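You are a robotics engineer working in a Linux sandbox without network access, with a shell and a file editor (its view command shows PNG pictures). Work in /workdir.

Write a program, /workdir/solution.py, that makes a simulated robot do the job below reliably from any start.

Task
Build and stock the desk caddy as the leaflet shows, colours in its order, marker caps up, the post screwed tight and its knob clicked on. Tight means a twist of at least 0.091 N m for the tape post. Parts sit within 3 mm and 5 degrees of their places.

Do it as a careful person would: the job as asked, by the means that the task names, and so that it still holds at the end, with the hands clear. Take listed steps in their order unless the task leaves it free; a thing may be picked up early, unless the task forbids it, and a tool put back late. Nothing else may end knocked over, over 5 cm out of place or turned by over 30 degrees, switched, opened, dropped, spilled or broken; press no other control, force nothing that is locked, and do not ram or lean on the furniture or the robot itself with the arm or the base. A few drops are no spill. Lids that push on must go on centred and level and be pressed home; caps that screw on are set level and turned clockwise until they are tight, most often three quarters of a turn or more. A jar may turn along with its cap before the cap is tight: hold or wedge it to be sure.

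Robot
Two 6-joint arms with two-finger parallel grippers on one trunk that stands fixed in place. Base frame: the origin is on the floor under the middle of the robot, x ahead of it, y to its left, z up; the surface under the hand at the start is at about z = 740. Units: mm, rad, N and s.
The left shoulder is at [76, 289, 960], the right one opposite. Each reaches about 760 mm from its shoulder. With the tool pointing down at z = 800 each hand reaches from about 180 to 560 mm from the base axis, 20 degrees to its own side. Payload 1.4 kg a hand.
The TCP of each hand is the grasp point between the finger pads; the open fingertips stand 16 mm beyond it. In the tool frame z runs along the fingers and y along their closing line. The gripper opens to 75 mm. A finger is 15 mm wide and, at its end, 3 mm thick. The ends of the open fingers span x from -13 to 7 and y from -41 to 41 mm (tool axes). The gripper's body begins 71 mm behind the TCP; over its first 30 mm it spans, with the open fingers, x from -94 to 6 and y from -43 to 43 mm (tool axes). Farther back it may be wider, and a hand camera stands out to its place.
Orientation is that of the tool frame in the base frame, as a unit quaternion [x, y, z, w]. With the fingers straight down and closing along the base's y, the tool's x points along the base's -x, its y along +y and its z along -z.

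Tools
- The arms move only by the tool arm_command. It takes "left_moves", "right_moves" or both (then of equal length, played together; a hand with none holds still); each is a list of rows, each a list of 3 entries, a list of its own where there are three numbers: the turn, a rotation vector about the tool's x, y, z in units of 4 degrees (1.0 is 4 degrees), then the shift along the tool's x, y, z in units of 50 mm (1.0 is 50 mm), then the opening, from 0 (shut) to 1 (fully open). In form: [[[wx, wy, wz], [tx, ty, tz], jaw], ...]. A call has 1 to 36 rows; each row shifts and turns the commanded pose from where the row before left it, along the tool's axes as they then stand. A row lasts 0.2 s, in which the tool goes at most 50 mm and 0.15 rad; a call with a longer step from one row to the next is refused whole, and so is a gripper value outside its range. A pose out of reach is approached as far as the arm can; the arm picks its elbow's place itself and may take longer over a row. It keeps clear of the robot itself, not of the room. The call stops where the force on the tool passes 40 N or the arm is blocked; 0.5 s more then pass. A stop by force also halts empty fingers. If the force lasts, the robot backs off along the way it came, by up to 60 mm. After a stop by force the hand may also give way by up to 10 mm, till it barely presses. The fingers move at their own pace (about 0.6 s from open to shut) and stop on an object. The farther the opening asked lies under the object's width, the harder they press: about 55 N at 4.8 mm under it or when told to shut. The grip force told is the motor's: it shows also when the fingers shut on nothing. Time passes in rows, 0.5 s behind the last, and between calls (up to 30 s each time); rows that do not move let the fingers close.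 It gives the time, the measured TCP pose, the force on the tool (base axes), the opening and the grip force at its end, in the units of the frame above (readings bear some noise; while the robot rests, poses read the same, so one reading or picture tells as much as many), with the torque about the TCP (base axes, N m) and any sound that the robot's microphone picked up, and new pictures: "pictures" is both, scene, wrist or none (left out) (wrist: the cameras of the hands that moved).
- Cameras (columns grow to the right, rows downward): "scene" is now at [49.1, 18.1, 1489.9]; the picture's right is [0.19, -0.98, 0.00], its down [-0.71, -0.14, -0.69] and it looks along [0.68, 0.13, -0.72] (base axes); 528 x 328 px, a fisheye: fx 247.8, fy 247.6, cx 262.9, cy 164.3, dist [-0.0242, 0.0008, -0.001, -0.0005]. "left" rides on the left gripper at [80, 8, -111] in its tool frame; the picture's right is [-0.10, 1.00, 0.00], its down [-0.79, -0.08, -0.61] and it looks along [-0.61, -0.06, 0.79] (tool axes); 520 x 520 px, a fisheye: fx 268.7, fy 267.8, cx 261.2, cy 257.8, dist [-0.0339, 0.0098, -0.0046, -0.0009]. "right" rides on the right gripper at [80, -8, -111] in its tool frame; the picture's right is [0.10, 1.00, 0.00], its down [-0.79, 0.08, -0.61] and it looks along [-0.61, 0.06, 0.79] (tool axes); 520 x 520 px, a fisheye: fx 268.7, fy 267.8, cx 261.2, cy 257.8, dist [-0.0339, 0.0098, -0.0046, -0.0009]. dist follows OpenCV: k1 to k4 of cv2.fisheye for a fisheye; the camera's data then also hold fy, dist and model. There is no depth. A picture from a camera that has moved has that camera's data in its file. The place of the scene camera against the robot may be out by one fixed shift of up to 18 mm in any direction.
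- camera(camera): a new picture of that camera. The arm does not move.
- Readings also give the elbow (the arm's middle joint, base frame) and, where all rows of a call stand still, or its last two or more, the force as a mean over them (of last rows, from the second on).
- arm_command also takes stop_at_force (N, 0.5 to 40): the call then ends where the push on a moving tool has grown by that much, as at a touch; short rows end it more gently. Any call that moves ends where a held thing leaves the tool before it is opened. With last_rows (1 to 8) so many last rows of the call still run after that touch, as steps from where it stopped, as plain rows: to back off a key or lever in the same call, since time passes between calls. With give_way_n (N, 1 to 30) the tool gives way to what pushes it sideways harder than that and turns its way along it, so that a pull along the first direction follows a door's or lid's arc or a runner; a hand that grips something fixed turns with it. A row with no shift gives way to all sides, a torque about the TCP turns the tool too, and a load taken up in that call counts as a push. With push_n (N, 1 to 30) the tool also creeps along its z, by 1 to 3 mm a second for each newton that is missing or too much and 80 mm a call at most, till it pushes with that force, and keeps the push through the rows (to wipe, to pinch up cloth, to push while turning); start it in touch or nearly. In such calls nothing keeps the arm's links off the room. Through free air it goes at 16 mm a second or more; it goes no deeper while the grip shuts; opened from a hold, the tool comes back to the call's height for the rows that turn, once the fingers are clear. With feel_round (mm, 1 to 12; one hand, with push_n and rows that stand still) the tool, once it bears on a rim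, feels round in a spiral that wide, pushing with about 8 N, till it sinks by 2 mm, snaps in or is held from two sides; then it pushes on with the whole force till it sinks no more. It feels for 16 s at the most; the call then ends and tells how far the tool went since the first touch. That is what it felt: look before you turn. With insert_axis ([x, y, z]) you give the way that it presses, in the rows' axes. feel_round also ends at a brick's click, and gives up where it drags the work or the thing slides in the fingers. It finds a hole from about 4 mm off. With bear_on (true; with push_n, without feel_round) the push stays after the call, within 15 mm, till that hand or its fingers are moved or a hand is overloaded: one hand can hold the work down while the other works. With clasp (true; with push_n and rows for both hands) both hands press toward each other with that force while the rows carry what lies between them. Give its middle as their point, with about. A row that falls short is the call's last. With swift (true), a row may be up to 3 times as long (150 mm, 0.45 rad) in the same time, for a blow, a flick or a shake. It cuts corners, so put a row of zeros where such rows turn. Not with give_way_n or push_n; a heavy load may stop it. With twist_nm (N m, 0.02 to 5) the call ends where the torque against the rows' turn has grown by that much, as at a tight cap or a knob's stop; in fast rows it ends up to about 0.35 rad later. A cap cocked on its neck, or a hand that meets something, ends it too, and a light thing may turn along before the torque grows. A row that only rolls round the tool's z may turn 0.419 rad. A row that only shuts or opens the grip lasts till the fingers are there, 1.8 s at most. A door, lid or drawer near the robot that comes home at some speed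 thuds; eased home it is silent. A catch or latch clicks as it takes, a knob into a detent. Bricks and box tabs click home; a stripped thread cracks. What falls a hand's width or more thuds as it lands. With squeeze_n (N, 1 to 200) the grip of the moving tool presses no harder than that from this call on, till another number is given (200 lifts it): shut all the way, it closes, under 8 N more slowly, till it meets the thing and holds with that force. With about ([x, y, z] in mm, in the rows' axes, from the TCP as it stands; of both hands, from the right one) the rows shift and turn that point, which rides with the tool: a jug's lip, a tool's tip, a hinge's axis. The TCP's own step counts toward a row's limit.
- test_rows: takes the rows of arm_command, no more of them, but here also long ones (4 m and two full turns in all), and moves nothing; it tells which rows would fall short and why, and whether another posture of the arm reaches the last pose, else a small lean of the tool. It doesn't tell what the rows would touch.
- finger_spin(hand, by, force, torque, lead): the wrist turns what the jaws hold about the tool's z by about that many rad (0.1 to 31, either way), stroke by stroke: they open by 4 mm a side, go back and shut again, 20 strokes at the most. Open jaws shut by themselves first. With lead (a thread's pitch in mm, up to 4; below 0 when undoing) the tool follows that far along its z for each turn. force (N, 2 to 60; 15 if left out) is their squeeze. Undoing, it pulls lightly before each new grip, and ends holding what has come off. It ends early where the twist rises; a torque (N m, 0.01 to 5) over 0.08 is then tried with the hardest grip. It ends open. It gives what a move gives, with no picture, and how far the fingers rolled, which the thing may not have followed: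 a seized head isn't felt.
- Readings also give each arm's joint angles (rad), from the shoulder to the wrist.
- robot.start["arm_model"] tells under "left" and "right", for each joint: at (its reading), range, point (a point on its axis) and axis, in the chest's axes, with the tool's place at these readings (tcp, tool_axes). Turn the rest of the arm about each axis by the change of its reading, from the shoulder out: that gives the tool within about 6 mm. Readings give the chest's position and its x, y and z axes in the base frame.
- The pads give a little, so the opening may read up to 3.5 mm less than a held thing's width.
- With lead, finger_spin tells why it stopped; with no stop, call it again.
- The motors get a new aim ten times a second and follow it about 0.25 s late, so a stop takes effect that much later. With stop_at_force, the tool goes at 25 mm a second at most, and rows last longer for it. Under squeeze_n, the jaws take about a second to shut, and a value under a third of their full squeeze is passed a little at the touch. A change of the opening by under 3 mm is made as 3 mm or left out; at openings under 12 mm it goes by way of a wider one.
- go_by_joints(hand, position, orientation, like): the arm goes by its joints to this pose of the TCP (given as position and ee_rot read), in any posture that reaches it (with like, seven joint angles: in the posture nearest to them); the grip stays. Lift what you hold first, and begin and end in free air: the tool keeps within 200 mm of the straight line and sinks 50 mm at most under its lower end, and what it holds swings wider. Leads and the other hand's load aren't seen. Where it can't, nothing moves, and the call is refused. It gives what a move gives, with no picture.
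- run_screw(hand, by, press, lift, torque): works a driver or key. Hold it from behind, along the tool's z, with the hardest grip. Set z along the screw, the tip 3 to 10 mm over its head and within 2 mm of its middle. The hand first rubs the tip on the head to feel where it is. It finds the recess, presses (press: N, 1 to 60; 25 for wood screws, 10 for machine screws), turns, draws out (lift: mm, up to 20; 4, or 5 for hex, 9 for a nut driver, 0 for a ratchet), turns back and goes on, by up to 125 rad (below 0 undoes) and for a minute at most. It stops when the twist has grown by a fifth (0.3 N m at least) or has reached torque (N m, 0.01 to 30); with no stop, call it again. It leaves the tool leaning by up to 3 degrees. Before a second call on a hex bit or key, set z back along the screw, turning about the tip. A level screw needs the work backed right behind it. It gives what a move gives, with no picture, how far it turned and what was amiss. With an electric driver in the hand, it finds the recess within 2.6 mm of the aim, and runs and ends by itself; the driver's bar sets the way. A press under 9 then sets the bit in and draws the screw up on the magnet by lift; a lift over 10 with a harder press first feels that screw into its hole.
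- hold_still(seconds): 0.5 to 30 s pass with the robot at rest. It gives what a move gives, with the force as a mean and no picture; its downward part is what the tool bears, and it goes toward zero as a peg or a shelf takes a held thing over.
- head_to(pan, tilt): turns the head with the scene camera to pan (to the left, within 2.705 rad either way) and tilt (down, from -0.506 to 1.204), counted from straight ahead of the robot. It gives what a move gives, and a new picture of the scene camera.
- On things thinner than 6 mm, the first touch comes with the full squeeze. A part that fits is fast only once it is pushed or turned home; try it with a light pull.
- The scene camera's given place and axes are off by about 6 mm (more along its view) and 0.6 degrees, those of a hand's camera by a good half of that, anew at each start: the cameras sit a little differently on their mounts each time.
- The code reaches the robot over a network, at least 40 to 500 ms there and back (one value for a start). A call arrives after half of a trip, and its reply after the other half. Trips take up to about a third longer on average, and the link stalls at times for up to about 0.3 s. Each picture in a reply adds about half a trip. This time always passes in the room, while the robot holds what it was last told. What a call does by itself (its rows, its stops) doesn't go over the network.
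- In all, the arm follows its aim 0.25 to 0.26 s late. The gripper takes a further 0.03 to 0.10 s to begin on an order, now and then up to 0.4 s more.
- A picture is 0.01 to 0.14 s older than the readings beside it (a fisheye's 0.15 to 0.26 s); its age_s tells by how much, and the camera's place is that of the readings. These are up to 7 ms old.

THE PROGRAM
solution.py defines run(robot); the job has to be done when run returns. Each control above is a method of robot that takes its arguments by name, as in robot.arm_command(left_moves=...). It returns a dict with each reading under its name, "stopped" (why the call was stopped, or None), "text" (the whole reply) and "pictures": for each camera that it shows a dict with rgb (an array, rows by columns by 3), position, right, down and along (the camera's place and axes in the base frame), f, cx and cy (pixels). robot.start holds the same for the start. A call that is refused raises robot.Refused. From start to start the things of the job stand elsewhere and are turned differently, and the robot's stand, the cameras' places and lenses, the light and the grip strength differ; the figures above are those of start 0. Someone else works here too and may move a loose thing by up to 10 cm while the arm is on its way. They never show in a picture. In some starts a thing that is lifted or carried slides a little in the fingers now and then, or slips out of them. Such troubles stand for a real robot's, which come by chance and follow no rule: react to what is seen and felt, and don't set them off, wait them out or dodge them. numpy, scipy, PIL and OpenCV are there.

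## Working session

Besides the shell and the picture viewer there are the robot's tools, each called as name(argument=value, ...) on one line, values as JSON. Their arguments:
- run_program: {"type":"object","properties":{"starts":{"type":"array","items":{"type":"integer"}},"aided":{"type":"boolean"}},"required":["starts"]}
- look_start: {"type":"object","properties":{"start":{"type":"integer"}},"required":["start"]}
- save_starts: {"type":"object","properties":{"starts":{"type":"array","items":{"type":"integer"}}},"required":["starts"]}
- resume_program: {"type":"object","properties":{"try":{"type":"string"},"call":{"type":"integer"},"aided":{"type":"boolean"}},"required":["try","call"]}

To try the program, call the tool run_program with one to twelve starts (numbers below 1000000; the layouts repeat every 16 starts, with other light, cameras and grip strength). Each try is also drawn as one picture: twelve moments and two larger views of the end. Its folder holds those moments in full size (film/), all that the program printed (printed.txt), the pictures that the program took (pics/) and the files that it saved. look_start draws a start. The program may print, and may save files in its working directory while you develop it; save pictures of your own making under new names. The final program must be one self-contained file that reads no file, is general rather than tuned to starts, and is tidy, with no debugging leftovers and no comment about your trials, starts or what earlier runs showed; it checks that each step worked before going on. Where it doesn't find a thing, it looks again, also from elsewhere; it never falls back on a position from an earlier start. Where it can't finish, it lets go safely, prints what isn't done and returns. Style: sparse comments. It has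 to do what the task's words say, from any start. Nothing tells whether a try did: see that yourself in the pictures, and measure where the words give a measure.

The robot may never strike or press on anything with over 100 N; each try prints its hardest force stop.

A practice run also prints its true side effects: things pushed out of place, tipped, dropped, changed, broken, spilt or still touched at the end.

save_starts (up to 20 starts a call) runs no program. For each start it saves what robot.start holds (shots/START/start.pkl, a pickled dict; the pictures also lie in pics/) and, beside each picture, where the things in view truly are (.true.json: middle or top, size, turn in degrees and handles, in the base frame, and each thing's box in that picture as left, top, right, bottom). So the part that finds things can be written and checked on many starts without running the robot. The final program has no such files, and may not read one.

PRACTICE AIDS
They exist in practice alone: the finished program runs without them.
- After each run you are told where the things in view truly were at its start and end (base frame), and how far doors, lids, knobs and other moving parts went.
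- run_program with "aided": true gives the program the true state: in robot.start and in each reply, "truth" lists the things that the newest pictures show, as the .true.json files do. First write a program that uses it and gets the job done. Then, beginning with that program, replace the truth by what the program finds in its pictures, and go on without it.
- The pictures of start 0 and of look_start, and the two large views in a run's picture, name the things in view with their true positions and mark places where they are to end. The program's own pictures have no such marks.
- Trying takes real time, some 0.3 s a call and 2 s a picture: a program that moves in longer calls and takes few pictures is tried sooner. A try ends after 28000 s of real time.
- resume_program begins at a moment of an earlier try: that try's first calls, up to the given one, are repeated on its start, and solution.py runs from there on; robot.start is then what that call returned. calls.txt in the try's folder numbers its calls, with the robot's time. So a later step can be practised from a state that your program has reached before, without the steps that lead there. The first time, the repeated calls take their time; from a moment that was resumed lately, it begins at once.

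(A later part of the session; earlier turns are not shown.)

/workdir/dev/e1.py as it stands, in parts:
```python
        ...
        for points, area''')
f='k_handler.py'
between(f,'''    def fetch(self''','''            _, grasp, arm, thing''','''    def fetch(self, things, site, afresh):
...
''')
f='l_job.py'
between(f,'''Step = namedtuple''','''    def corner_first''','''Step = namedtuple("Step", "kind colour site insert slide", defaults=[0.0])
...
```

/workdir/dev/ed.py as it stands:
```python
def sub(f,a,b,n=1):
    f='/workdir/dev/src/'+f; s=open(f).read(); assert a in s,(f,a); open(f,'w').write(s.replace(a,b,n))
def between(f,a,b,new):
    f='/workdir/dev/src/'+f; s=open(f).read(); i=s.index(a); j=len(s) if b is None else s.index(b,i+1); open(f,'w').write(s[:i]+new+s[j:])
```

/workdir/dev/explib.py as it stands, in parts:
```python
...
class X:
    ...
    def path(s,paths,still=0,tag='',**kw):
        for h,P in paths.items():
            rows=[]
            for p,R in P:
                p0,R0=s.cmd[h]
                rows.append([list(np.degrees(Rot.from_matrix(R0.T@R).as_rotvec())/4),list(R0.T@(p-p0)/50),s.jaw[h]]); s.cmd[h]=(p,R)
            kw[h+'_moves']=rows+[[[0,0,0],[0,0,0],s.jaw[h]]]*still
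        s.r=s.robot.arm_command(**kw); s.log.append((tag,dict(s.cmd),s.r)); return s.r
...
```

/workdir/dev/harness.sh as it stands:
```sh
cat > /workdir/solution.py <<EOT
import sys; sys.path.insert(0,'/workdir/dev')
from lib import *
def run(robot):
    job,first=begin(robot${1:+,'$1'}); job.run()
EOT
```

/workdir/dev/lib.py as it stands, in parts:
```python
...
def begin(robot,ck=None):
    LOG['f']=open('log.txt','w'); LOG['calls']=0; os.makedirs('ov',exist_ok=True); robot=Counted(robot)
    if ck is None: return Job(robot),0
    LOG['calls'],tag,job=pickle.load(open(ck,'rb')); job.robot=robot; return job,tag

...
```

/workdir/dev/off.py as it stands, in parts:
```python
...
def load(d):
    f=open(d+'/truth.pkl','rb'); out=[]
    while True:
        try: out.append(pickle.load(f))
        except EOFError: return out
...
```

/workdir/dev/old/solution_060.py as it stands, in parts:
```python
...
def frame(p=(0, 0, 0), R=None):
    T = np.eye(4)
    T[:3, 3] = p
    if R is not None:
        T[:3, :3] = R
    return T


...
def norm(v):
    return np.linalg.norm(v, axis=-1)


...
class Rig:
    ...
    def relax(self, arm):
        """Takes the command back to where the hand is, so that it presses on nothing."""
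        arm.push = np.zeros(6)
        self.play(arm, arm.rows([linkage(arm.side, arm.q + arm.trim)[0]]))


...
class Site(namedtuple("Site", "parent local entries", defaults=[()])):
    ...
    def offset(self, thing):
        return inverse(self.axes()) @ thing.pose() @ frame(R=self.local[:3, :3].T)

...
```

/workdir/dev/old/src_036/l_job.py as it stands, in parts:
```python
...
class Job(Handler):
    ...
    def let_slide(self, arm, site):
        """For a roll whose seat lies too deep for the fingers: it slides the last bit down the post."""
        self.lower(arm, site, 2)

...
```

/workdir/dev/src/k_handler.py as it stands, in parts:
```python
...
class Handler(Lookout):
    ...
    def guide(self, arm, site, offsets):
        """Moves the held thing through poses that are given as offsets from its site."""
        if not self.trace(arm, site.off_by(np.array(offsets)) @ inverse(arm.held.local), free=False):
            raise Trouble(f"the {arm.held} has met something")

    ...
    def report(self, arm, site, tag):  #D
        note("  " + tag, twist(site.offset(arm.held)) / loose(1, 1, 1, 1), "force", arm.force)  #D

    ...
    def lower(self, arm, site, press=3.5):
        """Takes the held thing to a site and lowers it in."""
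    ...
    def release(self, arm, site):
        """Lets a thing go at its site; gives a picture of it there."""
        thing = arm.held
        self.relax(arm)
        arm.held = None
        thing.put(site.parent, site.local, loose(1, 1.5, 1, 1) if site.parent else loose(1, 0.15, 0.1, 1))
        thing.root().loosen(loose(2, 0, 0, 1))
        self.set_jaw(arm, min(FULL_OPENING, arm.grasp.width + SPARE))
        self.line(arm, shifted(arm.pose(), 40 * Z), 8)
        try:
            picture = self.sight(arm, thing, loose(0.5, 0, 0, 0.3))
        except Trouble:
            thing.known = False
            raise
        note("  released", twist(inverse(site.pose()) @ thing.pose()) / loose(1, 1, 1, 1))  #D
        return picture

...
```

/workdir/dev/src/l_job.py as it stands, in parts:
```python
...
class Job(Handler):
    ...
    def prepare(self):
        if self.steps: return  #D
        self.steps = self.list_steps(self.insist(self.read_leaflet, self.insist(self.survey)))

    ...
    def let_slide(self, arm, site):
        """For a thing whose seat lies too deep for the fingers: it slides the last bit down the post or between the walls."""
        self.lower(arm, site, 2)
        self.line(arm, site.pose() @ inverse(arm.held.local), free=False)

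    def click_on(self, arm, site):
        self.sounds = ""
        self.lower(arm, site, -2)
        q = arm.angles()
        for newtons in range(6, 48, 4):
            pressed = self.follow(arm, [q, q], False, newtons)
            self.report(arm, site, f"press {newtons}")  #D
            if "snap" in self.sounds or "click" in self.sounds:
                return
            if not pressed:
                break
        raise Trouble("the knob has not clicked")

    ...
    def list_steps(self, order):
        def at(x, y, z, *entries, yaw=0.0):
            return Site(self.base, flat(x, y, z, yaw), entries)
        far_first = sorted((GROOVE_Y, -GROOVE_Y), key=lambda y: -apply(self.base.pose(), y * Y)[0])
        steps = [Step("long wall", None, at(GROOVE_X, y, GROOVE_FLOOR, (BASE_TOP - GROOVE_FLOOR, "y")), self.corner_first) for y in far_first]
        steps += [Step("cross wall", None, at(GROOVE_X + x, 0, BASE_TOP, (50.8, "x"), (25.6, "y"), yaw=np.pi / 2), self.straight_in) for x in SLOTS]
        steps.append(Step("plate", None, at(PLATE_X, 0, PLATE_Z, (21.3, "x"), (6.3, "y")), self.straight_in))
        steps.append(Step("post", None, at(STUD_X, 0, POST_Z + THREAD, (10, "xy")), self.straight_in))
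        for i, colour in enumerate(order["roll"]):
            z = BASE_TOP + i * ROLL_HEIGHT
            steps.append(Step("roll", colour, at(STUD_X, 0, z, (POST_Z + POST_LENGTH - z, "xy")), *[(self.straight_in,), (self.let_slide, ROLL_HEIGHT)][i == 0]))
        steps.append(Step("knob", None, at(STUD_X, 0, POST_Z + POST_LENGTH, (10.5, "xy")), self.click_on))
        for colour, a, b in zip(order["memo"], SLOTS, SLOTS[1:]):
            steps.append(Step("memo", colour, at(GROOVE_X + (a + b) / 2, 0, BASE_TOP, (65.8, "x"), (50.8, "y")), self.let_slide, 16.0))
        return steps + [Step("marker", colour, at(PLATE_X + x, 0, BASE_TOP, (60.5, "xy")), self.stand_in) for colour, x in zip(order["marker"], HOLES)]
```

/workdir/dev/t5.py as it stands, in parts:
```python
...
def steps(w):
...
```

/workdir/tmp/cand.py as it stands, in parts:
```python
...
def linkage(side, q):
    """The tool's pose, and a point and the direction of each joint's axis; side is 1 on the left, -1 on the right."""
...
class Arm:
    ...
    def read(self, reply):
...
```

```bash
cd /workdir/dev
cat > _e.py <<'EOT'
from ed import *
sub('l_job.py','''    def click_on(''','''    def drop_in(self, arm, site):
        """For a thing that slides the last bit and has play in its place: it is centred first, against the joints' friction."""
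        self.lower(arm, site, 0)
        aim = np.zeros(3)
        for _ in range(5):
            aside = site.offset(arm.held)[:3, 3] * (1, 1, 0)
            if norm(aside) < 0.5:
                break
            aim -= 0.6 * aside / max(norm(aside), 1)
            self.guide(arm, site, [frame(aim)])
            self.report(arm, site, "centred")  #D

    def click_on(''')
sub('l_job.py','''(50.8, "y")), self.let_slide, 16.0))''','''(50.8, "y")), self.drop_in, 16.0))''')
sub('l_job.py','''        """For a thing whose seat lies too deep for the fingers: it slides the last bit down the post or between the walls."""''','''        """For a roll whose seat lies too deep for the fingers: it slides the last bit down the post."""''')
sub('k_handler.py','''        self.relax(arm)
        arm.held = None
''','''        self.relax(arm)
        self.report(arm, site, "relaxed")  #D
        arm.held = None
''')
EOT
python _e.py; cat > ../solution.py <<'EOT'
import sys; sys.path.insert(0,'/workdir/dev')
from lib import *
def run(robot):
    job,first=begin(robot)
    job.prepare()
    job.steps=job.steps[:5]+job.steps[13:15]
    job.run()
EOT
```

```text
(no output)
```

run_program(starts=[417,418,421,422,423,426])

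```text
start 417: the program ran to its end; ended at 666 s after 257 calls; force stops 0; side effects: none; picture: runs/061_start417/film.png
truly, at the start (base frame, mm): caddy base middle [481.0, 1.0, 753.0], turned -80.0 degrees; long caddy wall middle [297.0, -19.0, 772.0], turned -94.0 degrees; long caddy wall middle [339.0, -22.0, 772.0], turned -94.0 degrees; caddy cross wall middle [566.0, 337.0, 777.0], turned -3.0 degrees; caddy cross wall middle [564.0, 299.0, 777.0], turned -3.0 degrees; caddy cross wall middle [562.0, 261.0, 777.0], turned -3.0 degrees; caddy cross wall middle [560.0, 224.0, 777.0], turned -3.0 degrees; marker plate middle [412.0, 301.0, 748.0], turned -134.0 degrees; red felt marker middle [580.0, -332.0, 805.0], turned -83.0 degrees; blue felt marker middle [569.0, -241.0, 805.0], turned -83.0 degrees; green felt marker middle [574.0, -287.0, 805.0], turned -83.0 degrees; yellow memo block middle [359.0, 166.0, 779.0], turned 26.0 degrees; pink memo block middle [533.0, 424.0, 779.0], turned -16.0 degrees; purple tape roll middle [317.0, -311.0, 747.0], turned 131.0 degrees; orange tape roll middle [372.0, -419.0, 747.0], turned 98.0 degrees; black tape roll middle [410.0, -351.0, 747.0], turned -91.0 degrees
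truly, at the end (base frame, mm): caddy base middle [481.0, 0.0, 753.0], turned -80.0 degrees; long caddy wall middle [499.0, 40.0, 775.0], turned -80.0 degrees; long caddy wall middle [450.0, 32.0, 775.0], turned -80.0 degrees; caddy cross wall middle [460.0, 117.0, 787.0], turned 10.0 degrees; caddy cross wall middle [465.0, 88.0, 787.0], turned 10.0 degrees; caddy cross wall middle [470.0, 59.0, 787.0], turned 10.0 degrees; caddy cross wall middle [558.0, 224.0, 777.0], turned -3.0 degrees; marker plate middle [412.0, 301.0, 748.0], turned -134.0 degrees; red felt marker middle [580.0, -332.0, 805.0], turned -83.0 degrees; blue felt marker middle [569.0, -241.0, 805.0], turned -83.0 degrees; green felt marker middle [574.0, -287.0, 805.0], turned -83.0 degrees; yellow memo block middle [464.0, 102.0, 793.0], turned -81.0 degrees; pink memo block middle [466.0, 74.0, 793.0], turned -80.0 degrees; purple tape roll middle [317.0, -311.0, 747.0], turned 131.0 degrees; orange tape roll middle [372.0, -419.0, 747.0], turned 98.0 degrees; black tape roll middle [410.0, -351.0, 747.0], turned -91.0 degrees
The caddy is built and stocked.

start 418: the program ran to its end; ended at 898 s after 332 calls; force stops 0; side effects: none; picture: runs/061_start418/film.png
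truly, at the start (base frame, mm): caddy base middle [425.0, -135.0, 753.0], turned -87.0 degrees; long caddy wall middle [258.0, -142.0, 772.0], turned -106.0 degrees; long caddy wall middle [299.0, -154.0, 772.0], turned -106.0 degrees; caddy cross wall middle [443.0, 231.0, 777.0], turned -2.0 degrees; caddy cross wall middle [441.0, 193.0, 777.0], turned -2.0 degrees; caddy cross wall middle [439.0, 155.0, 777.0], turned -2.0 degrees; caddy cross wall middle [438.0, 117.0, 777.0], turned -2.0 degrees; marker plate middle [264.0, 151.0, 748.0], turned 106.0 degrees; red felt marker middle [438.0, -428.0, 805.0], turned -93.0 degrees; blue felt marker middle [443.0, -336.0, 805.0], turned -93.0 degrees; green felt marker middle [440.0, -382.0, 805.0], turned -93.0 degrees; yellow memo block middle [268.0, 318.0, 779.0], turned 156.0 degrees; pink memo block middle [536.0, 304.0, 779.0], turned 8.0 degrees; purple tape roll middle [210.0, -386.0, 747.0], turned -43.0 degrees; orange tape roll middle [281.0, -314.0, 747.0], turned 179.0 degrees; black tape roll middle [300.0, -515.0, 747.0], turned -139.0 degrees
truly, at the end (base frame, mm): caddy base middle [424.0, -134.0, 753.0], turned -87.0 degrees; long caddy wall middle [447.0, -95.0, 775.0], turned -87.0 degrees; long caddy wall middle [398.0, -98.0, 775.0], turned -87.0 degrees; caddy cross wall middle [441.0, 232.0, 777.0], turned -3.0 degrees; caddy cross wall middle [421.0, -73.0, 787.0], turned 3.0 degrees; caddy cross wall middle [419.0, -44.0, 787.0], turned 3.0 degrees; caddy cross wall middle [418.0, -15.0, 787.0], turned 3.0 degrees; marker plate middle [264.0, 151.0, 748.0], turned 106.0 degrees; red felt marker middle [438.0, -428.0, 805.0], turned -93.0 degrees; blue felt marker middle [443.0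, -336.0, 805.0], turned -93.0 degrees; green felt marker middle [440.0, -382.0, 805.0], turned -93.0 degrees; yellow memo block middle [420.0, -29.0, 793.0], turned 94.0 degrees; pink memo block middle [419.0, -59.0, 793.0], turned -87.0 degrees; purple tape roll middle [210.0, -386.0, 747.0], turned -43.0 degrees; orange tape roll middle [281.0, -314.0, 747.0], turned 179.0 degrees; black tape roll middle [300.0, -515.0, 747.0], turned -139.0 degrees
The caddy is built and stocked.

start 421: the program ran to its end; ended at 562 s after 238 calls; force stops 0; side effects: none; picture: runs/061_start421/film.png
truly, at the start (base frame, mm): caddy base middle [487.0, 33.0, 753.0], turned -83.0 degrees; long caddy wall middle [317.0, 101.0, 772.0], turned -96.0 degrees; long caddy wall middle [359.0, 96.0, 772.0], turned -96.0 degrees; caddy cross wall middle [560.0, 366.0, 777.0], turned 10.0 degrees; caddy cross wall middle [566.0, 328.0, 777.0], turned 10.0 degrees; caddy cross wall middle [573.0, 291.0, 777.0], turned 10.0 degrees; caddy cross wall middle [579.0, 254.0, 777.0], turned 10.0 degrees; marker plate middle [389.0, 292.0, 748.0], turned 51.0 degrees; red felt marker middle [411.0, -251.0, 805.0], turned -103.0 degrees; blue felt marker middle [432.0, -161.0, 805.0], turned -103.0 degrees; green felt marker middle [422.0, -206.0, 805.0], turned -103.0 degrees; yellow memo block middle [298.0, 263.0, 779.0], turned 20.0 degrees; pink memo block middle [323.0, 394.0, 779.0], turned 65.0 degrees; purple tape roll middle [397.0, -329.0, 747.0], turned 179.0 degrees; orange tape roll middle [590.0, -306.0, 747.0], turned 111.0 degrees; black tape roll middle [315.0, -243.0, 747.0], turned -81.0 degrees
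truly, at the end (base frame, mm): caddy base middle [487.0, 32.0, 753.0], turned -83.0 degrees; long caddy wall middle [507.0, 72.0, 775.0], turned -83.0 degrees; long caddy wall middle [457.0, 66.0, 775.0], turned -83.0 degrees; caddy cross wall middle [558.0, 366.0, 777.0], turned 9.0 degrees; caddy cross wall middle [479.0, 93.0, 787.0], turned 7.0 degrees; caddy cross wall middle [476.0, 121.0, 787.0], turned 7.0 degrees; caddy cross wall middle [472.0, 150.0, 787.0], turned 7.0 degrees; marker plate middle [389.0, 292.0, 748.0], turned 51.0 degrees; red felt marker middle [411.0, -251.0, 805.0], turned -103.0 degrees; blue felt marker middle [432.0, -161.0, 805.0], turned -103.0 degrees; green felt marker middle [422.0, -206.0, 805.0], turned -103.0 degrees; yellow memo block middle [473.0, 136.0, 793.0], turned -83.0 degrees; pink memo block middle [478.0, 107.0, 793.0], turned -83.0 degrees; purple tape roll middle [397.0, -329.0, 747.0], turned 179.0 degrees; orange tape roll middle [590.0, -306.0, 747.0], turned 111.0 degrees; black tape roll middle [315.0, -243.0, 747.0], turned -81.0 degrees
The caddy is built and stocked.

start 422: the program ran to its end; ended at 649 s after 242 calls; force stops 0; side effects: none; picture: runs/061_start422/film.png
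truly, at the start (base frame, mm): caddy base middle [485.0, 99.0, 753.0], turned -83.0 degrees; long caddy wall middle [290.0, 134.0, 772.0], turned -79.0 degrees; long caddy wall middle [331.0, 142.0, 772.0], turned -79.0 degrees; caddy cross wall middle [414.0, 409.0, 777.0], turned 27.0 degrees; caddy cross wall middle [431.0, 375.0, 777.0], turned 27.0 degrees; caddy cross wall middle [448.0, 341.0, 777.0], turned 27.0 degrees; caddy cross wall middle [466.0, 307.0, 777.0], turned 27.0 degrees; marker plate middle [290.0, 461.0, 748.0], turned -31.0 degrees; red felt marker middle [530.0, -216.0, 805.0], turned -90.0 degrees; blue felt marker middle [530.0, -124.0, 805.0], turned -90.0 degrees; green felt marker middle [530.0, -170.0, 805.0], turned -90.0 degrees; yellow memo block middle [310.0, 306.0, 779.0], turned -141.0 degrees; pink memo block middle [636.0, 432.0, 779.0], turned -93.0 degrees; purple tape roll middle [354.0, -86.0, 747.0], turned 179.0 degrees; orange tape roll middle [281.0, -94.0, 747.0], turned 48.0 degrees; black tape roll middle [656.0, -209.0, 747.0], turned -94.0 degrees
truly, at the end (base frame, mm): caddy base middle [485.0, 98.0, 753.0], turned -83.0 degrees; long caddy wall middle [505.0, 139.0, 776.0], turned -83.0 degrees; long caddy wall middle [455.0, 132.0, 776.0], turned -83.0 degrees; caddy cross wall middle [414.0, 409.0, 777.0], turned 26.0 degrees; caddy cross wall middle [477.0, 159.0, 787.0], turned 7.0 degrees; caddy cross wall middle [473.0, 187.0, 787.0], turned 7.0 degrees; caddy cross wall middle [470.0, 216.0, 787.0], turned 7.0 degrees; marker plate middle [290.0, 461.0, 748.0], turned -31.0 degrees; red felt marker middle [530.0, -216.0, 805.0], turned -90.0 degrees; blue felt marker middle [530.0, -124.0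, 805.0], turned -90.0 degrees; green felt marker middle [530.0, -170.0, 805.0], turned -90.0 degrees; yellow memo block middle [471.0, 202.0, 793.0], turned -83.0 degrees; pink memo block middle [475.0, 173.0, 793.0], turned -83.0 degrees; purple tape roll middle [354.0, -86.0, 747.0], turned 179.0 degrees; orange tape roll middle [281.0, -94.0, 747.0], turned 48.0 degrees; black tape roll middle [656.0, -209.0, 747.0], turned -94.0 degrees
The caddy is built and stocked.

start 423: the program ran to its end; ended at 659 s after 257 calls; force stops 0; side effects: none; picture: runs/061_start423/film.png
truly, at the start (base frame, mm): caddy base middle [544.0, -81.0, 753.0], turned -87.0 degrees; long caddy wall middle [367.0, 44.0, 772.0], turned -98.0 degrees; long caddy wall middle [409.0, 38.0, 772.0], turned -98.0 degrees; caddy cross wall middle [549.0, 266.0, 777.0], turned -3.0 degrees; caddy cross wall middle [547.0, 228.0, 777.0], turned -3.0 degrees; caddy cross wall middle [545.0, 190.0, 777.0], turned -3.0 degrees; caddy cross wall middle [544.0, 152.0, 777.0], turned -3.0 degrees; marker plate middle [647.0, 325.0, 748.0], turned 90.0 degrees; red felt marker middle [551.0, -367.0, 805.0], turned -78.0 degrees; blue felt marker middle [532.0, -277.0, 805.0], turned -78.0 degrees; green felt marker middle [542.0, -322.0, 805.0], turned -78.0 degrees; yellow memo block middle [455.0, 193.0, 779.0], turned 136.0 degrees; pink memo block middle [305.0, 233.0, 779.0], turned -168.0 degrees; purple tape roll middle [313.0, -372.0, 747.0], turned 59.0 degrees; orange tape roll middle [426.0, -177.0, 747.0], turned -135.0 degrees; black tape roll middle [355.0, -293.0, 747.0], turned 63.0 degrees
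truly, at the end (base frame, mm): caddy base middle [545.0, -80.0, 753.0], turned -87.0 degrees; long caddy wall middle [567.0, -42.0, 775.0], turned -87.0 degrees; long caddy wall middle [517.0, -44.0, 776.0], turned -87.0 degrees; caddy cross wall middle [548.0, 266.0, 777.0], turned -4.0 degrees; caddy cross wall middle [540.0, -20.0, 787.0], turned 3.0 degrees; caddy cross wall middle [539.0, 9.0, 787.0], turned 3.0 degrees; caddy cross wall middle [537.0, 39.0, 787.0], turned 3.0 degrees; marker plate middle [647.0, 325.0, 748.0], turned 90.0 degrees; red felt marker middle [551.0, -367.0, 805.0], turned -78.0 degrees; blue felt marker middle [532.0, -277.0, 805.0], turned -78.0 degrees; green felt marker middle [542.0, -322.0, 805.0], turned -78.0 degrees; yellow memo block middle [537.0, 24.0, 793.0], turned 93.0 degrees; pink memo block middle [539.0, -4.0, 793.0], turned 93.0 degrees; purple tape roll middle [313.0, -372.0, 747.0], turned 59.0 degrees; orange tape roll middle [426.0, -177.0, 747.0], turned -135.0 degrees; black tape roll middle [355.0, -293.0, 747.0], turned 63.0 degrees
The caddy is built and stocked.

start 426: the program ran to its end; ended at 665 s after 285 calls; force stops 0; side effects: none; picture: runs/061_start426/film.png
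truly, at the start (base frame, mm): caddy base middle [437.0, 44.0, 753.0], turned 84.0 degrees; long caddy wall middle [268.0, 89.0, 772.0], turned -97.0 degrees; long caddy wall middle [310.0, 83.0, 772.0], turned -97.0 degrees; caddy cross wall middle [461.0, 385.0, 777.0], turned 4.0 degrees; caddy cross wall middle [464.0, 347.0, 777.0], turned 4.0 degrees; caddy cross wall middle [466.0, 309.0, 777.0], turned 4.0 degrees; caddy cross wall middle [468.0, 271.0, 777.0], turned 4.0 degrees; marker plate middle [254.0, 288.0, 748.0], turned 47.0 degrees; red felt marker middle [426.0, -322.0, 805.0], turned -90.0 degrees; blue felt marker middle [425.0, -230.0, 805.0], turned -90.0 degrees; green felt marker middle [426.0, -276.0, 805.0], turned -90.0 degrees; yellow memo block middle [191.0, 102.0, 779.0], turned 175.0 degrees; pink memo block middle [295.0, 414.0, 779.0], turned -31.0 degrees; purple tape roll middle [341.0, -228.0, 747.0], turned 69.0 degrees; orange tape roll middle [328.0, -92.0, 747.0], turned 122.0 degrees; black tape roll middle [509.0, -352.0, 747.0], turned 114.0 degrees
truly, at the end (base frame, mm): caddy base middle [438.0, 45.0, 753.0], turned 84.0 degrees; long caddy wall middle [458.0, 5.0, 775.0], turned 84.0 degrees; long caddy wall middle [408.0, 10.0, 775.0], turned 84.0 degrees; caddy cross wall middle [460.0, 385.0, 777.0], turned 3.0 degrees; caddy cross wall middle [430.0, -16.0, 787.0], turned -6.0 degrees; caddy cross wall middle [427.0, -45.0, 787.0], turned -6.0 degrees; caddy cross wall middle [424.0, -74.0, 787.0], turned -6.0 degrees; marker plate middle [254.0, 288.0, 748.0], turned 47.0 degrees; red felt marker middle [426.0, -322.0, 805.0], turned -90.0 degrees; blue felt marker middle [425.0, -230.0, 805.0], turned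 -90.0 degrees; green felt marker middle [426.0, -276.0, 805.0], turned -90.0 degrees; yellow memo block middle [426.0, -58.0, 793.0], turned 84.0 degrees; pink memo block middle [428.0, -30.0, 793.0], turned -96.0 degrees; purple tape roll middle [341.0, -228.0, 747.0], turned 69.0 degrees; orange tape roll middle [328.0, -92.0, 747.0], turned 122.0 degrees; black tape roll middle [509.0, -352.0, 747.0], turned 114.0 degrees
The caddy is built and stocked.
```

```bash
cd /workdir; for d in runs/061_*; do echo == $d; awk '/plan (yellow|pink) memo/{p=1} p' $d/log.txt | grep -E "plan|down|centred|relaxed|released|OFFSETS|TROUBLE" | sed 's/force.*//' | cut -c1-130; grep TROUBLE $d/log.txt; done
cat > tmp/ends61.txt <<'EOT'
417:481 0 -80|499 40 450 32|460 117 465 88 470 59|481 8|481 8|464 102 466 74|499.5 -105
418:424 -134 -87|447 -95 398 -98|421 -73 419 -44 418 -15|424 -126|424 -126|420 -29 419 -59|429.6 -240.4
421:487 32 -83|507 72 457 66|479 93 476 121 472 150|486 40|486 40|473 136 478 107|500 -73.7
422:485 98 -83|505 139 455 132|477 159 473 187 470 216|484 106|484 106|471 202 475 173|498 -7.7
423:545 -80 -87|567 -42 517 -44|540 -20 539 9 537 39|545 -72|545 -72|537 24 539 -4|550.6 -186.4
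426:438 45 84|458 5 408 10|430 -16 427 -45 424 -74|437 37|437 37|426 -58 428 -30|449.1 150.9
EOT
python dev/err.py tmp/ends61.txt | head -6 | sed 's/| plate.*| memo/| memo/'
```

```text
== runs/061_start417
[182] plan yellow memo left 1.70 lean 20.00 (-2.4 0.0 77.6) None 
[203]   down (-1.2 -0.6 -2.5 -0.2 0.2 0.0) 
[204]   centred (-2.1 -2.2 -1.2 -0.5 0.4 -0.0) 
[205]   centred (1.9 1.6 -0.2 0.2 -0.2 -0.0) 
[206]   centred (-1.7 -1.6 -0.9 -0.3 0.4 0.0) 
[207]   centred (0.9 0.3 -0.9 -0.1 -0.0 0.0) 
[208]   centred (0.1 1.2 -0.9 0.0 0.1 -0.3) 
[209]   relaxed (-0.2 1.5 14.8 0.1 0.2 -0.3) 
[212]   released (0.6 0.9 1.3 -0.3 -1.1 -0.3)
[213] plan pink memo left 1.70 lean 20.00 (-2.4 0.0 77.6) None 
[231]   down (-1.2 -1.5 -4.1 -0.2 0.1 0.1) 
[232]   centred (-1.4 -1.1 -0.8 -0.2 0.3 -0.0) 
[233]   centred (1.7 1.7 -0.8 -0.0 -0.1 0.2) 
[234]   centred (-1.5 -0.5 -3.0 -0.2 0.3 -0.1) 
[235]   centred (-0.0 -2.0 -2.4 -0.4 0.3 0.2) 
[236]   centred (-0.6 -0.6 -1.7 -0.3 0.3 -0.0) 
[237]   relaxed (-1.2 -1.5 13.8 -0.4 0.4 -0.0) 
[240]   released (-0.5 -0.5 0.5 0.2 -0.4 0.6)
[253] OFFSETS (-0.3 0.2) (-0.2 0.1) (-0.1 0.2) (-0.3 0.2) (-0.3 -0.0) (0.7 1.0) (-0.5 -0.7)
== runs/061_start418
[264] plan yellow memo left 1.70 lean 20.00 (-2.4 0.0 77.6) None 
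[284]   down (0.2 0.4 0.5 0.1 -0.0 0.2) 
[285]   relaxed (0.8 1.9 18.1 0.3 -0.1 0.3) 
[288]   released (0.1 0.6 0.1 -0.8 -0.6 0.3)
[289] plan pink memo left 1.58 lean 30.00 (-3.5 0.0 77.1) None 
[308]   down (-2.1 -0.5 0.1 -0.3 0.4 0.1) 
[309]   centred (-0.9 -1.0 -1.3 -0.2 0.2 0.1) 
[310]   centred (-0.8 -0.7 -1.6 -0.0 0.1 -0.2) 
[311]   centred (0.2 -0.3 -0.4 -0.3 0.3 -0.1) 
[312]   relaxed (-0.7 -1.1 15.7 -0.5 0.4 -0.1) 
[315]   released (-0.2 -0.4 0.3 0.4 0.2 0.1)
[328] OFFSETS (-0.1 0.3) (-0.2 0.2) (0.1 0.2) (-0.0 0.2) (0.5 0.1) (-0.1 1.6) (0.3 -0.7)
[133] TROUBLE the cross wall does not go in
[164] TROUBLE the cross wall does not go in
== runs/061_start421
[173] plan yellow memo left 1.80 lean 10.00 (-1.2 0.0 77.9) None 
[193]   down (0.3 0.3 -0.8 0.0 -0.0 -0.1) 
[194]   relaxed (0.3 -0.3 15.2 -0.1 0.0 -0.1) 
[197]   released (0.2 -0.2 0.5 0.2 -0.5 0.2)
[198] plan pink memo left 1.80 lean 10.00 (-1.2 0.0 77.9) None 
[217]   down (-0.3 0.2 -0.2 0.2 -0.0 -0.0) 
[218]   relaxed (-0.4 0.2 16.0 0.2 -0.0 -0.0) 
[221]   released (-0.2 0.2 0.3 -0.3 -0.0 -0.1)
[234] OFFSETS (0.2 0.3) (-0.1 -0.0) (-0.1 -0.0) (0.6 -0.0) (0.5 0.1) (0.2 -0.4) (-0.1 0.5)
== runs/061_start422
[174] plan yellow memo left 1.80 lean 10.00 (1.2 0.0 77.9) None 
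[194]   down (-0.0 0.1 -1.4 -0.1 0.1 -0.1) 
[195]   relaxed (-0.9 -1.3 14.7 -0.5 0.3 -0.1) 
[198]   released (0.4 0.5 0.0 -0.5 0.2 0.0)
[199] plan pink memo left 1.23 lean 40.00 (0.0 4.5 76.4) None 
[220]   down (-0.7 -1.2 -1.8 -0.2 0.3 -0.0) 
[221]   centred (0.2 -0.3 -0.1 -0.1 0.1 -0.1) 
[222]   relaxed (0.6 -0.3 16.5 -0.1 -0.0 -0.1) 
[225]   released (-0.1 -0.1 0.4 -0.8 -0.2 0.2)
[238] OFFSETS (-0.1 0.1) (-0.2 -0.1) (0.1 -0.3) (-0.0 -0.2) (-0.2 0.1) (0.0 -0.4) (0.3 -0.5)
== runs/061_start423
[181] plan yellow memo left 1.23 lean 40.00 (0.0 4.5 76.4) None 
[200]   down (-0.6 -0.5 -0.7 -0.1 0.1 0.1) 
[201]   centred (1.0 0.5 0.1 0.0 0.1 -0.1) 
[202]   centred (-0.2 0.6 -0.3 -0.1 0.1 -0.1) 
[203]   centred (-0.3 -0.5 -1.7 -0.1 0.1 0.2) 
[204]   centred (-1.4 0.2 -1.9 -0.1 0.1 0.2) 
[205]   centred (0.0 -0.4 -1.3 -0.1 0.1 -0.0) 
[206]   relaxed (-0.5 -0.7 14.4 -0.2 0.2 0.0) 
[209]   released (0.2 -0.2 0.1 -0.7 0.3 -0.3)
[210] plan pink memo right 1.23 lean 40.00 (0.0 4.5 76.4) None 
[233]   down (0.8 -0.8 -0.5 -0.1 -0.2 -0.0) 
[234]   centred (-1.0 -0.4 -2.4 -0.0 0.2 0.2) 
[235]   centred (1.2 -0.1 -1.7 -0.2 -0.2 -0.1) 
[236]   centred (-1.9 1.7 1.9 0.2 0.2 0.1) 
[237]   centred (-0.2 1.3 0.1 0.2 0.0 -0.1) 
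[238]   centred (0.2 0.2 -1.0 -0.1 -0.0 -0.0) 
[239]   relaxed (-0.0 -0.4 13.9 -0.1 0.0 0.1) 
[242]   released (0.9 -0.2 -0.0 -0.6 -0.0 -0.1)
[253] OFFSETS (-0.1 0.2) (-0.4 0.1) (-0.4 0.5) (0.1 0.3) (0.1 0.3) (0.1 -0.2) (-0.9 -0.4)
== runs/061_start426
[165] plan yellow memo right 0.61 lean 0.00 (0.0 0.0 78.0) None 
[171] TROUBLE the yellow memo is not where it was
[188] plan yellow memo right 2.50 lean 30.00 (3.5 0.0 77.1) (375.0 -160.0 740.0) 
[207]   down (-0.2 -0.7 -0.1 -0.1 -0.2 0.1) 
[208]   relaxed (-0.4 -0.5 0.5 -0.1 -0.1 0.1) 
[211]   released (-0.6 0.0 0.0 0.0 -0.0 -0.0)
[211] plan yellow memo right 1.80 lean 10.00 (-1.2 0.0 77.9) None 
[231]   down (-0.1 0.5 -0.3 0.1 -0.0 0.0) 
[232]   relaxed (-0.1 0.0 16.1 0.0 -0.0 0.0) 
[235]   released (0.1 -0.1 0.8 0.0 0.3 -0.5)
[236] plan pink memo left 1.58 lean 30.00 (-3.5 0.0 77.1) None 
[259]   down (0.8 0.7 -0.5 0.1 -0.1 0.1) 
[260]   centred (0.1 1.8 -1.8 0.2 -0.2 -0.1) 
[261]   centred (0.7 -0.0 -0.1 0.3 -0.2 -0.0) 
[262]   centred (-0.9 0.6 -0.7 0.3 -0.1 0.1) 
[263]   centred (0.0 -0.9 -0.9 0.1 -0.0 0.1) 
[264]   centred (-0.6 0.2 -1.6 0.1 -0.1 -0.2) 
[265]   relaxed (-0.4 1.2 13.8 0.2 -0.2 -0.2) 
[268]   released (-0.0 -0.7 0.2 0.2 -0.1 0.2)
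[281] OFFSETS (-0.4 -0.3) (-0.3 -0.1) (0.0 -0.1) (0.1 -0.1) (-0.3 0.2) (0.8 -0.1) (0.3 1.1)
[171] TROUBLE the yellow memo is not where it was
417 cross x  0.1  0.5  0.9 | memo ( 1.1  1.3) (-0.1 -1.7) | worst 1.7
418 cross x -0.2 -0.2 -0.2 | memo (-0.6  1.5) ( 0.2 -1.1) | worst 1.6
421 cross x  0.1  0.2 -0.6 | memo (-0.5 -0.9) (-0.1  0.5) | worst 1.0
422 cross x  0.1  0.1 -0.6 | memo (-0.5 -0.7) (-0.3 -0.4) | worst 0.8
423 cross x -0.3  0.7  0.7 | memo ( 0.2 -1.6) (-0.8 -1.3) | worst 1.6
426 cross x -0.8 -0.8 -0.6 | memo ( 0.8  0.3) (-0.2  1.4) | worst 1.5
```

```bash
cd /workdir/dev; cat > rl1.py <<'EOT'
from lib import *
import re
S,Rl,Op=[],[],[]
for d in sorted(glob.glob('/workdir/runs/061_*')):
    f=open(d+'/stiff.pkl','rb'); D={}
    while True:
        try: r=pickle.load(f); D[r[0],r[2]]=r
        except EOFError: break
    log=open(d+'/log.txt').read().splitlines(); rel={}
    for l in log:
        m=re.search(r'\] plan (.*?) (left|right) ',l)
        if m: cur=m.groups()
        m=re.search(r'\[(\d+)\]   relaxed',l)
        if m and 'memo' in cur[0]: rel[int(m[1])]=1 if cur[1]=='left' else -1
    P=lambda c,s:linkage(s,D[c,s][4])[0][:3,3]
    for c,s in rel.items():
        Rl.append(P(c,s)-P(c-1,s)); Op.append(P(c+1,s)-P(c,s)); print(d[-3:],c,'cmd-q before',(D[c-1,s][3]-D[c-1,s][4])*1e3,'dq',(D[c,s][4]-D[c-1,s][4])*1e3,'open dq',(D[c+1,s][4]-D[c,s][4])*1e3)
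    for (c,s),r in D.items():
        if (c-1,s) in D and (c-2,s) in D and abs(r[3]-D[c-1,s][3]).max()<1e-6 and abs(D[c-2,s][3]-D[c-1,s][3]).max()>0.01 and r[1]=='arm_command': S.append(P(c,s)-P(c-1,s))
for n,v in(('still',S),('relax',Rl),('open',Op)): v=np.array(v); print(n,len(v),v.mean(0),np.sqrt((v**2).mean(0)),np.median(abs(v),0))
EOT
python rl1.py
```

```text
417 209 cmd-q before [  2.41 -21.06  10.67  -5.89   6.96   0.26] dq [-0.51  0.27  0.65 -1.35  2.17  0.65] open dq [-0.95  0.65 -3.32  7.15 -1.14  0.01]
417 237 cmd-q before [ -5.91 -11.73 -16.72   6.85 -10.35  -5.44] dq [0.98 0.84 0.3  2.6  0.95 0.27] open dq [ 1.1  -0.24 -0.44  0.68  0.25 -0.52]
418 285 cmd-q before [ 0.16 12.76  7.65 -7.06 -0.94 -1.02] dq [-2.02 -0.02 -5.97  2.15  1.89  1.09] open dq [ 1.1   1.55 -1.29  1.79 -2.12 -1.73]
418 312 cmd-q before [ 1.97  8.69 -6.31 -5.82 -3.14  8.57] dq [-0.96 -2.72  2.21  2.33 -0.44  0.3 ] open dq [ 0.89 -0.02 -0.34 -8.18  2.21  0.7 ]
421 194 cmd-q before [-0.5   9.8   9.09 -8.78  1.76 -0.83] dq [ 0.26  0.34 -0.81  2.94 -1.29  0.2 ] open dq [ 0.84 -1.02  1.16 -2.74  1.46  0.89]
421 218 cmd-q before [-0.62 10.49 -4.86 -2.09 -2.33  2.3 ] dq [-0.19 -0.49 -0.37  0.88 -0.03 -0.19] open dq [-0.3   0.33 -0.81 -3.38 -1.01  0.  ]
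422 195 cmd-q before [ 1.48  6.38  8.81 -6.92 -3.06  0.63] dq [ 0.97  1.34 -4.07 10.18  3.35  0.32] open dq [-0.25 -1.27  2.15 -2.57 -1.33  1.4 ]
422 222 cmd-q before [ -5.06 -17.66  -9.97  -6.17  -7.08   3.26] dq [ 0.42 -1.49 -1.08  2.03 -1.54  0.82] open dq [ 0.4   0.32 -0.98  0.76  0.23  0.34]
423 206 cmd-q before [  4.68 -18.36 -12.16   9.93  -9.8   -2.36] dq [-0.57  0.59 -0.39  2.42  0.34 -0.01] open dq [-0.78 -0.72  0.04  2.14 -1.38  0.01]
423 239 cmd-q before [ -1.31 -22.    11.3   -7.51  -9.19  -0.9 ] dq [ 0.72 -1.5   6.65 -6.25 -1.85 -1.05] open dq [-0.86  0.8  -4.65  8.79 -1.01  0.63]
426 208 cmd-q before [ -3.39  25.11   3.05 -11.54   2.09   2.9 ] dq [ 1.34 -1.68 -0.91  3.23 -0.52  0.68] open dq [ 0.18  0.63 -1.07  0.56  0.    0.22]
426 232 cmd-q before [-0.71  6.42  5.76 -5.5   2.27  0.17] dq [-1.4  -1.8   0.77 -1.15  1.69  0.07] open dq [ 0.81  0.16  0.14 -0.37  0.13  0.81]
426 265 cmd-q before [  3.94 -20.72   6.41  -5.25  -2.16  -3.55] dq [1.15 1.11 0.73 1.76 1.36 1.53] open dq [-3.24 -0.23  0.53  2.97 -2.31 -0.73]
still 467 [-0.54  0.6  -0.37] [ 9.8  11.42  4.43] [0.1 0.  0.1]
relax 13 [-0.18  0.17  0.11] [0.79 0.43 0.69] [0.6 0.3 0.5]
open 13 [ 0.07 -0.09  0.12] [0.55 0.66 0.27] [0.2 0.4 0.1]
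```

```bash
cd /workdir/dev; cat > _e.py <<'EOT'
from ed import *
sub('l_job.py','''        for _ in range(5):
            aside = site.offset(arm.held)[:3, 3] * (1, 1, 0)
            if norm(aside) < 0.5:
                break
            aim -= 0.6 * aside''','''        for tolerance in np.linspace(0.5, 1.2, 8):
            aside = site.offset(arm.held)[:3, 3] * (1, 1, 0)
            if norm(aside) < tolerance:
                break
            aim -= 0.4 * aside''')
sub('k_handler.py','''        self.relax(arm)
        self.report(arm, site, "relaxed")  #D
''','''        hanging = site.offset(thing)[2, 3] > 9
        if not hanging:
            self.relax(arm)
        self.report(arm, site, "relaxed")  #D
''')
EOT
python _e.py; bash harness.sh; cat ../solution.py; sed -n '/def drop_in/,/def click_on/p' src/l_job.py; grep -E "TROUBLE|plan|entry" ../runs/061_start418/log.txt | sed -n 1,60p | cut -c1-110 | awk '/plan cross/{p=1} p' | head -40
```

```text
import sys; sys.path.insert(0,'/workdir/dev')
from lib import *
def run(robot):
    job,first=begin(robot); job.run()
    def drop_in(self, arm, site):
        """For a thing that slides the last bit and has play in its place: it is centred first, against the joints' friction."""
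        self.lower(arm, site, 0)
        aim = np.zeros(3)
        for tolerance in np.linspace(0.5, 1.2, 8):
            aside = site.offset(arm.held)[:3, 3] * (1, 1, 0)
            if norm(aside) < tolerance:
                break
            aim -= 0.4 * aside / max(norm(aside), 1)
            self.guide(arm, site, [frame(aim)])
            self.report(arm, site, "centred")  #D

    def click_on(self, arm, site):
[102] plan cross wall left 1.74 lean 10.00 (-1.2 0.0 61.9) None 
[118]   entry 50.80 (1.3 0.2 44.1) (0.3 -1.3 2.0)
[120]   entry 25.60 (0.3 -1.7 24.4) (0.5 -0.1 4.9)
[121]   entry 25.60 (0.7 -0.5 25.0) (-0.7 -0.1 4.5)
[122]   entry 25.60 (0.5 -1.4 24.7) (1.3 -0.6 4.5)
[123]   entry 25.60 (1.0 -0.8 25.3) (-1.9 1.9 4.4)
[124]   entry 25.60 (0.5 -1.3 24.4) (-3.9 2.7 3.3)
[125]   entry 25.60 (0.3 -0.6 25.0) (0.3 0.5 3.3)
[126]   entry 25.60 (1.3 1.8 25.5) (-4.7 3.6 2.0)
[127]   entry 25.60 (-0.9 -0.8 24.5) (-7.0 6.5 2.7)
[128]   entry 25.60 (0.1 0.1 25.6) (1.0 -0.9 5.6)
[129]   entry 25.60 (0.2 0.6 24.8) (-4.6 5.4 2.3)
[130]   entry 25.60 (-0.2 -2.0 24.3) (-5.7 4.9 2.3)
[131]   entry 25.60 (2.0 2.0 25.4) (-5.4 3.6 1.9)
[132]   entry 25.60 (-0.5 -1.4 24.5) (-5.5 5.2 2.7)
[133]   entry 25.60 (-0.3 -1.0 25.5) (-5.8 5.1 2.3)
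[133] TROUBLE the cross wall does not go in
[149]   entry 50.80 (0.2 -1.3 42.4) (1.6 -0.5 1.3)
[151]   entry 25.60 (0.2 -0.5 22.5) (-6.0 5.8 3.4)
[152]   entry 25.60 (0.7 0.5 22.8) (2.1 -1.8 5.0)
[153]   entry 25.60 (0.5 -0.0 22.3) (2.9 -2.8 4.3)
[154]   entry 25.60 (2.0 2.0 23.4) (-3.5 1.0 2.3)
[155]   entry 25.60 (0.8 0.9 22.6) (-2.9 2.4 2.8)
[156]   entry 25.60 (-0.4 -0.9 22.2) (0.7 -1.5 4.7)
[157]   entry 25.60 (1.6 3.8 23.6) (1.1 -0.4 3.2)
[158]   entry 25.60 (-1.1 -0.3 22.2) (-5.9 5.4 1.5)
[159]   entry 25.60 (0.2 0.8 23.5) (1.5 -1.1 3.7)
[160]   entry 25.60 (-0.3 0.6 22.3) (-0.9 2.2 3.0)
[161]   entry 25.60 (-0.7 -1.7 22.0) (0.6 -0.9 3.2)
[162]   entry 25.60 (1.3 1.1 23.4) (-1.6 1.2 2.6)
[163]   entry 25.60 (-0.2 -0.7 22.0) (-3.0 2.7 2.5)
[164]   entry 25.60 (-0.1 -0.7 22.7) (-6.5 5.8 2.1)
[164] TROUBLE the cross wall does not go in
[171] plan cross wall left 2.27 lean 9.85 (0.4 0.1 66.9) (440.6 122.2 743.5) 
[180]   entry 11.00 (1.1 -0.2 3.6) (0.9 -1.1 1.3)
[185] plan cross wall left 1.59 lean 30.00 (-3.5 0.0 61.1) None 
[202]   entry 50.80 (1.0 -1.2 43.3) (0.1 0.3 1.8)
[204]   entry 25.60 (1.9 3.2 24.8) (1.1 -1.0 4.3)
[205]   entry 25.60 (2.1 2.6 24.6) (0.3 0.3 4.7)
[206]   entry 25.60 (-0.2 -0.6 17.5) (-1.3 0.7 0.8)
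```

```bash
cd /workdir; sed -n '/^\[102\]/,/^\[216\]/p' runs/061_start418/log.txt | grep -v "entry 25" | cut -c1-160; ls runs/061_start418/ov | grep jpg | tr '\n' ' ' | cut -c200-600
```

```text
[102] plan cross wall left 1.74 lean 10.00 (-1.2 0.0 61.9) None 
[105]   sight cross wall <e0.79 c0.86 s0.68 n96>
[107]   sight cross wall <e0.69 c0.79 s0.68 n96>
[108]    settle (-0.2 0.0 0.0)
[108]   at grasp (0.2 0.0 -0.0 -0.0 0.0 -0.1)
[109]   width 4.10 grip 59.00
[111]   held <e0.83 c0.74 s0.54 n75> width 4.10 (-0.6 0.0 -0.2 -0.1 0.1 -0.2)
[114]   sight base <e0.90 c0.87 s0.66 n489>
[114]   approach <e0.95 c0.90 s0.54 n76> (-0.3 0.0 10.6 0.5 0.2 -0.1) grip (0.9 0.1 1.7 -0.3 -0.6 -0.2)
[116]   sight base <e0.90 c0.90 s0.66 n488>
[116]   approach <e0.88 c0.90 s0.55 n81> (0.5 -0.9 -0.9 0.4 0.1 -0.0) grip (1.0 0.1 2.6 -0.4 -0.9 -0.2)
[117]   ready (-0.7 -1.3 -1.5 -0.1 0.2 -0.1)
[118]   entry 50.80 (1.3 0.2 44.1) (0.3 -1.3 2.0)
[119]   stage 27.60 (0.2 -0.3 28.5) (-4.1 3.4 -0.1)
[133] TROUBLE the cross wall does not go in
[140]   second look <e0.75 c0.67 s0.86 n165> (1.1 -0.0 1.4 0.0 0.5 0.0)
[145]   sight base <e0.89 c0.86 s0.66 n491>
[145]   approach <e0.79 c0.50 s0.59 n87> (0.4 1.2 13.9 0.0 0.0 -0.0) grip (1.5 0.0 4.2 -0.4 -0.2 -0.1)
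[147]   sight base <e0.89 c0.84 s0.66 n488>
[147]   approach <e0.86 c0.50 s0.57 n84> (-1.0 -0.0 -6.8 0.2 0.3 -0.0) grip (1.3 -0.0 4.8 -0.4 -0.7 -0.1)
[148]   ready (-0.3 -1.8 -1.6 -0.3 0.2 -0.0)
[149]   entry 50.80 (0.2 -1.3 42.4) (1.6 -0.5 1.3)
[150]   stage 27.60 (0.8 -0.5 28.0) (0.7 -0.7 1.9)
[164] TROUBLE the cross wall does not go in
[171]   second look <e0.79 c0.68 s0.86 n165> (1.0 -0.0 -0.1 -0.0 0.5 0.0)
[171] plan cross wall left 2.27 lean 9.85 (0.4 0.1 66.9) (440.6 122.2 743.5) 
[176]   sight cross rack <e0.86 c0.92 s0.55 n289>
[176]   approach <e0.86 c0.89 s0.55 n79> (1.0 0.5 13.5 0.3 -0.8 0.5) grip (1.4 -0.0 4.7 -0.5 -1.0 -0.2)
[178]   sight cross rack <e0.86 c0.87 s0.52 n277>
[178]   approach <e0.63 c0.50 s0.57 n95> (-1.1 0.1 -1.0 -0.0 0.4 -0.2) grip (1.0 -0.1 5.0 -0.5 -0.9 -0.2)
[179]   ready (0.5 0.6 -0.5 0.1 0.0 0.1)
[180]   entry 11.00 (1.1 -0.2 3.6) (0.9 -1.1 1.3)
[181]   stage -3.50 (-0.2 0.2 -0.9) (1.3 -0.8 4.4)
[181]   down (-0.2 0.2 -0.9 -0.0 0.2 -0.2) force (1.3 -0.8 4.4)
[182]   relaxed (-0.2 0.3 -0.5 -0.0 0.1 -0.2) force (1.8 0.1 0.9)
[185]   sight cross wall <e0.77 c0.79 s0.68 n98>
[185]   released (-0.1 0.1 -0.1 -0.0 -0.3 -0.0)
[185] plan cross wall left 1.59 lean 30.00 (-3.5 0.0 61.1) None 
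[188]   sight cross wall <e0.77 c0.69 s0.66 n92>
[190]   sight cross wall <e0.86 c0.68 s0.66 n93>
[191]    settle (-2.5 0.4 -2.4)
[192]    settle (-1.2 0.0 -0.7)
[192]   at grasp (1.4 -0.0 0.0 -0.0 0.2 0.1)
[193]   width 4.10 grip 59.10
[195]   held <e0.76 c0.50 s0.61 n83> width 4.10 (-1.3 -0.0 0.1 -0.1 0.2 -0.1)
[198]   sight base <e0.92 c0.85 s0.58 n434>
[198]   approach <e0.78 c0.50 s0.60 n80> (1.0 -0.7 14.3 -0.3 0.2 -0.4) grip (-1.5 0.1 -0.1 -0.1 0.4 -0.1)
[200]   sight base <e0.91 c0.83 s0.50 n368>
[200]   approach <e0.74 c0.50 s0.62 n89> (0.8 -0.5 0.1 0.3 0.1 -0.2) grip (-1.2 0.1 -0.5 -0.2 0.0 -0.1)
[201]   ready (-1.1 -2.3 -1.4 -0.3 0.5 -0.1)
[202]   entry 50.80 (1.0 -1.2 43.3) (0.1 0.3 1.8)
[203]   stage 27.60 (0.2 -1.1 28.3) (0.6 -0.7 2.3)
[207]   stage -3.50 (0.5 0.7 -0.6) (0.4 -1.0 3.3)
[207]   down (0.5 0.7 -0.6 0.1 -0.3 -0.0) force (0.4 -1.0 3.3)
[208]   seen (0.2 1.8 -0.1 0.3 -0.2 -0.1) force (1.0 -1.6 3.2)
[209]   relaxed (-0.1 1.6 0.5 0.3 -0.1 -0.2) force (-2.4 2.0 -0.7)
[212]   sight cross wall <e0.88 c0.72 s0.67 n94>
[212]   released (-0.0 -0.1 -0.2 0.0 0.1 -0.5)
[212] === checkpoint 3
[213] plan cross wall left 1.70 lean 20.00 (-2.4 0.0 61.6) None 
[216]   sight cross wall <e0.78 c0.83 s0.67 n94>
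078.jpg 0081.jpg 0083.jpg 0089.jpg 0093.jpg 0096.jpg 0101.jpg 0102.jpg 0105.jpg 0107.jpg 0111.jpg 0114.jpg 0116.jpg 0140.jpg 0145.jpg 0147.jpg 0171.jpg 0176.jpg 0178.jpg 0185.jpg 0188.jpg 0190.jpg 0195.jpg 0198.jpg 0200.jpg 0208.jpg 0212.jpg 0213.jpg 0216.jpg 0218.jpg 0222.jpg 0225.jpg 0227.jpg 0234.jpg 0238.jpg 0239.jpg 0242.jpg 0244.jpg 0248.jpg 0251.jpg 0253.jpg 0259.jpg 0263.jpg 0264.jpg 0267.j
```

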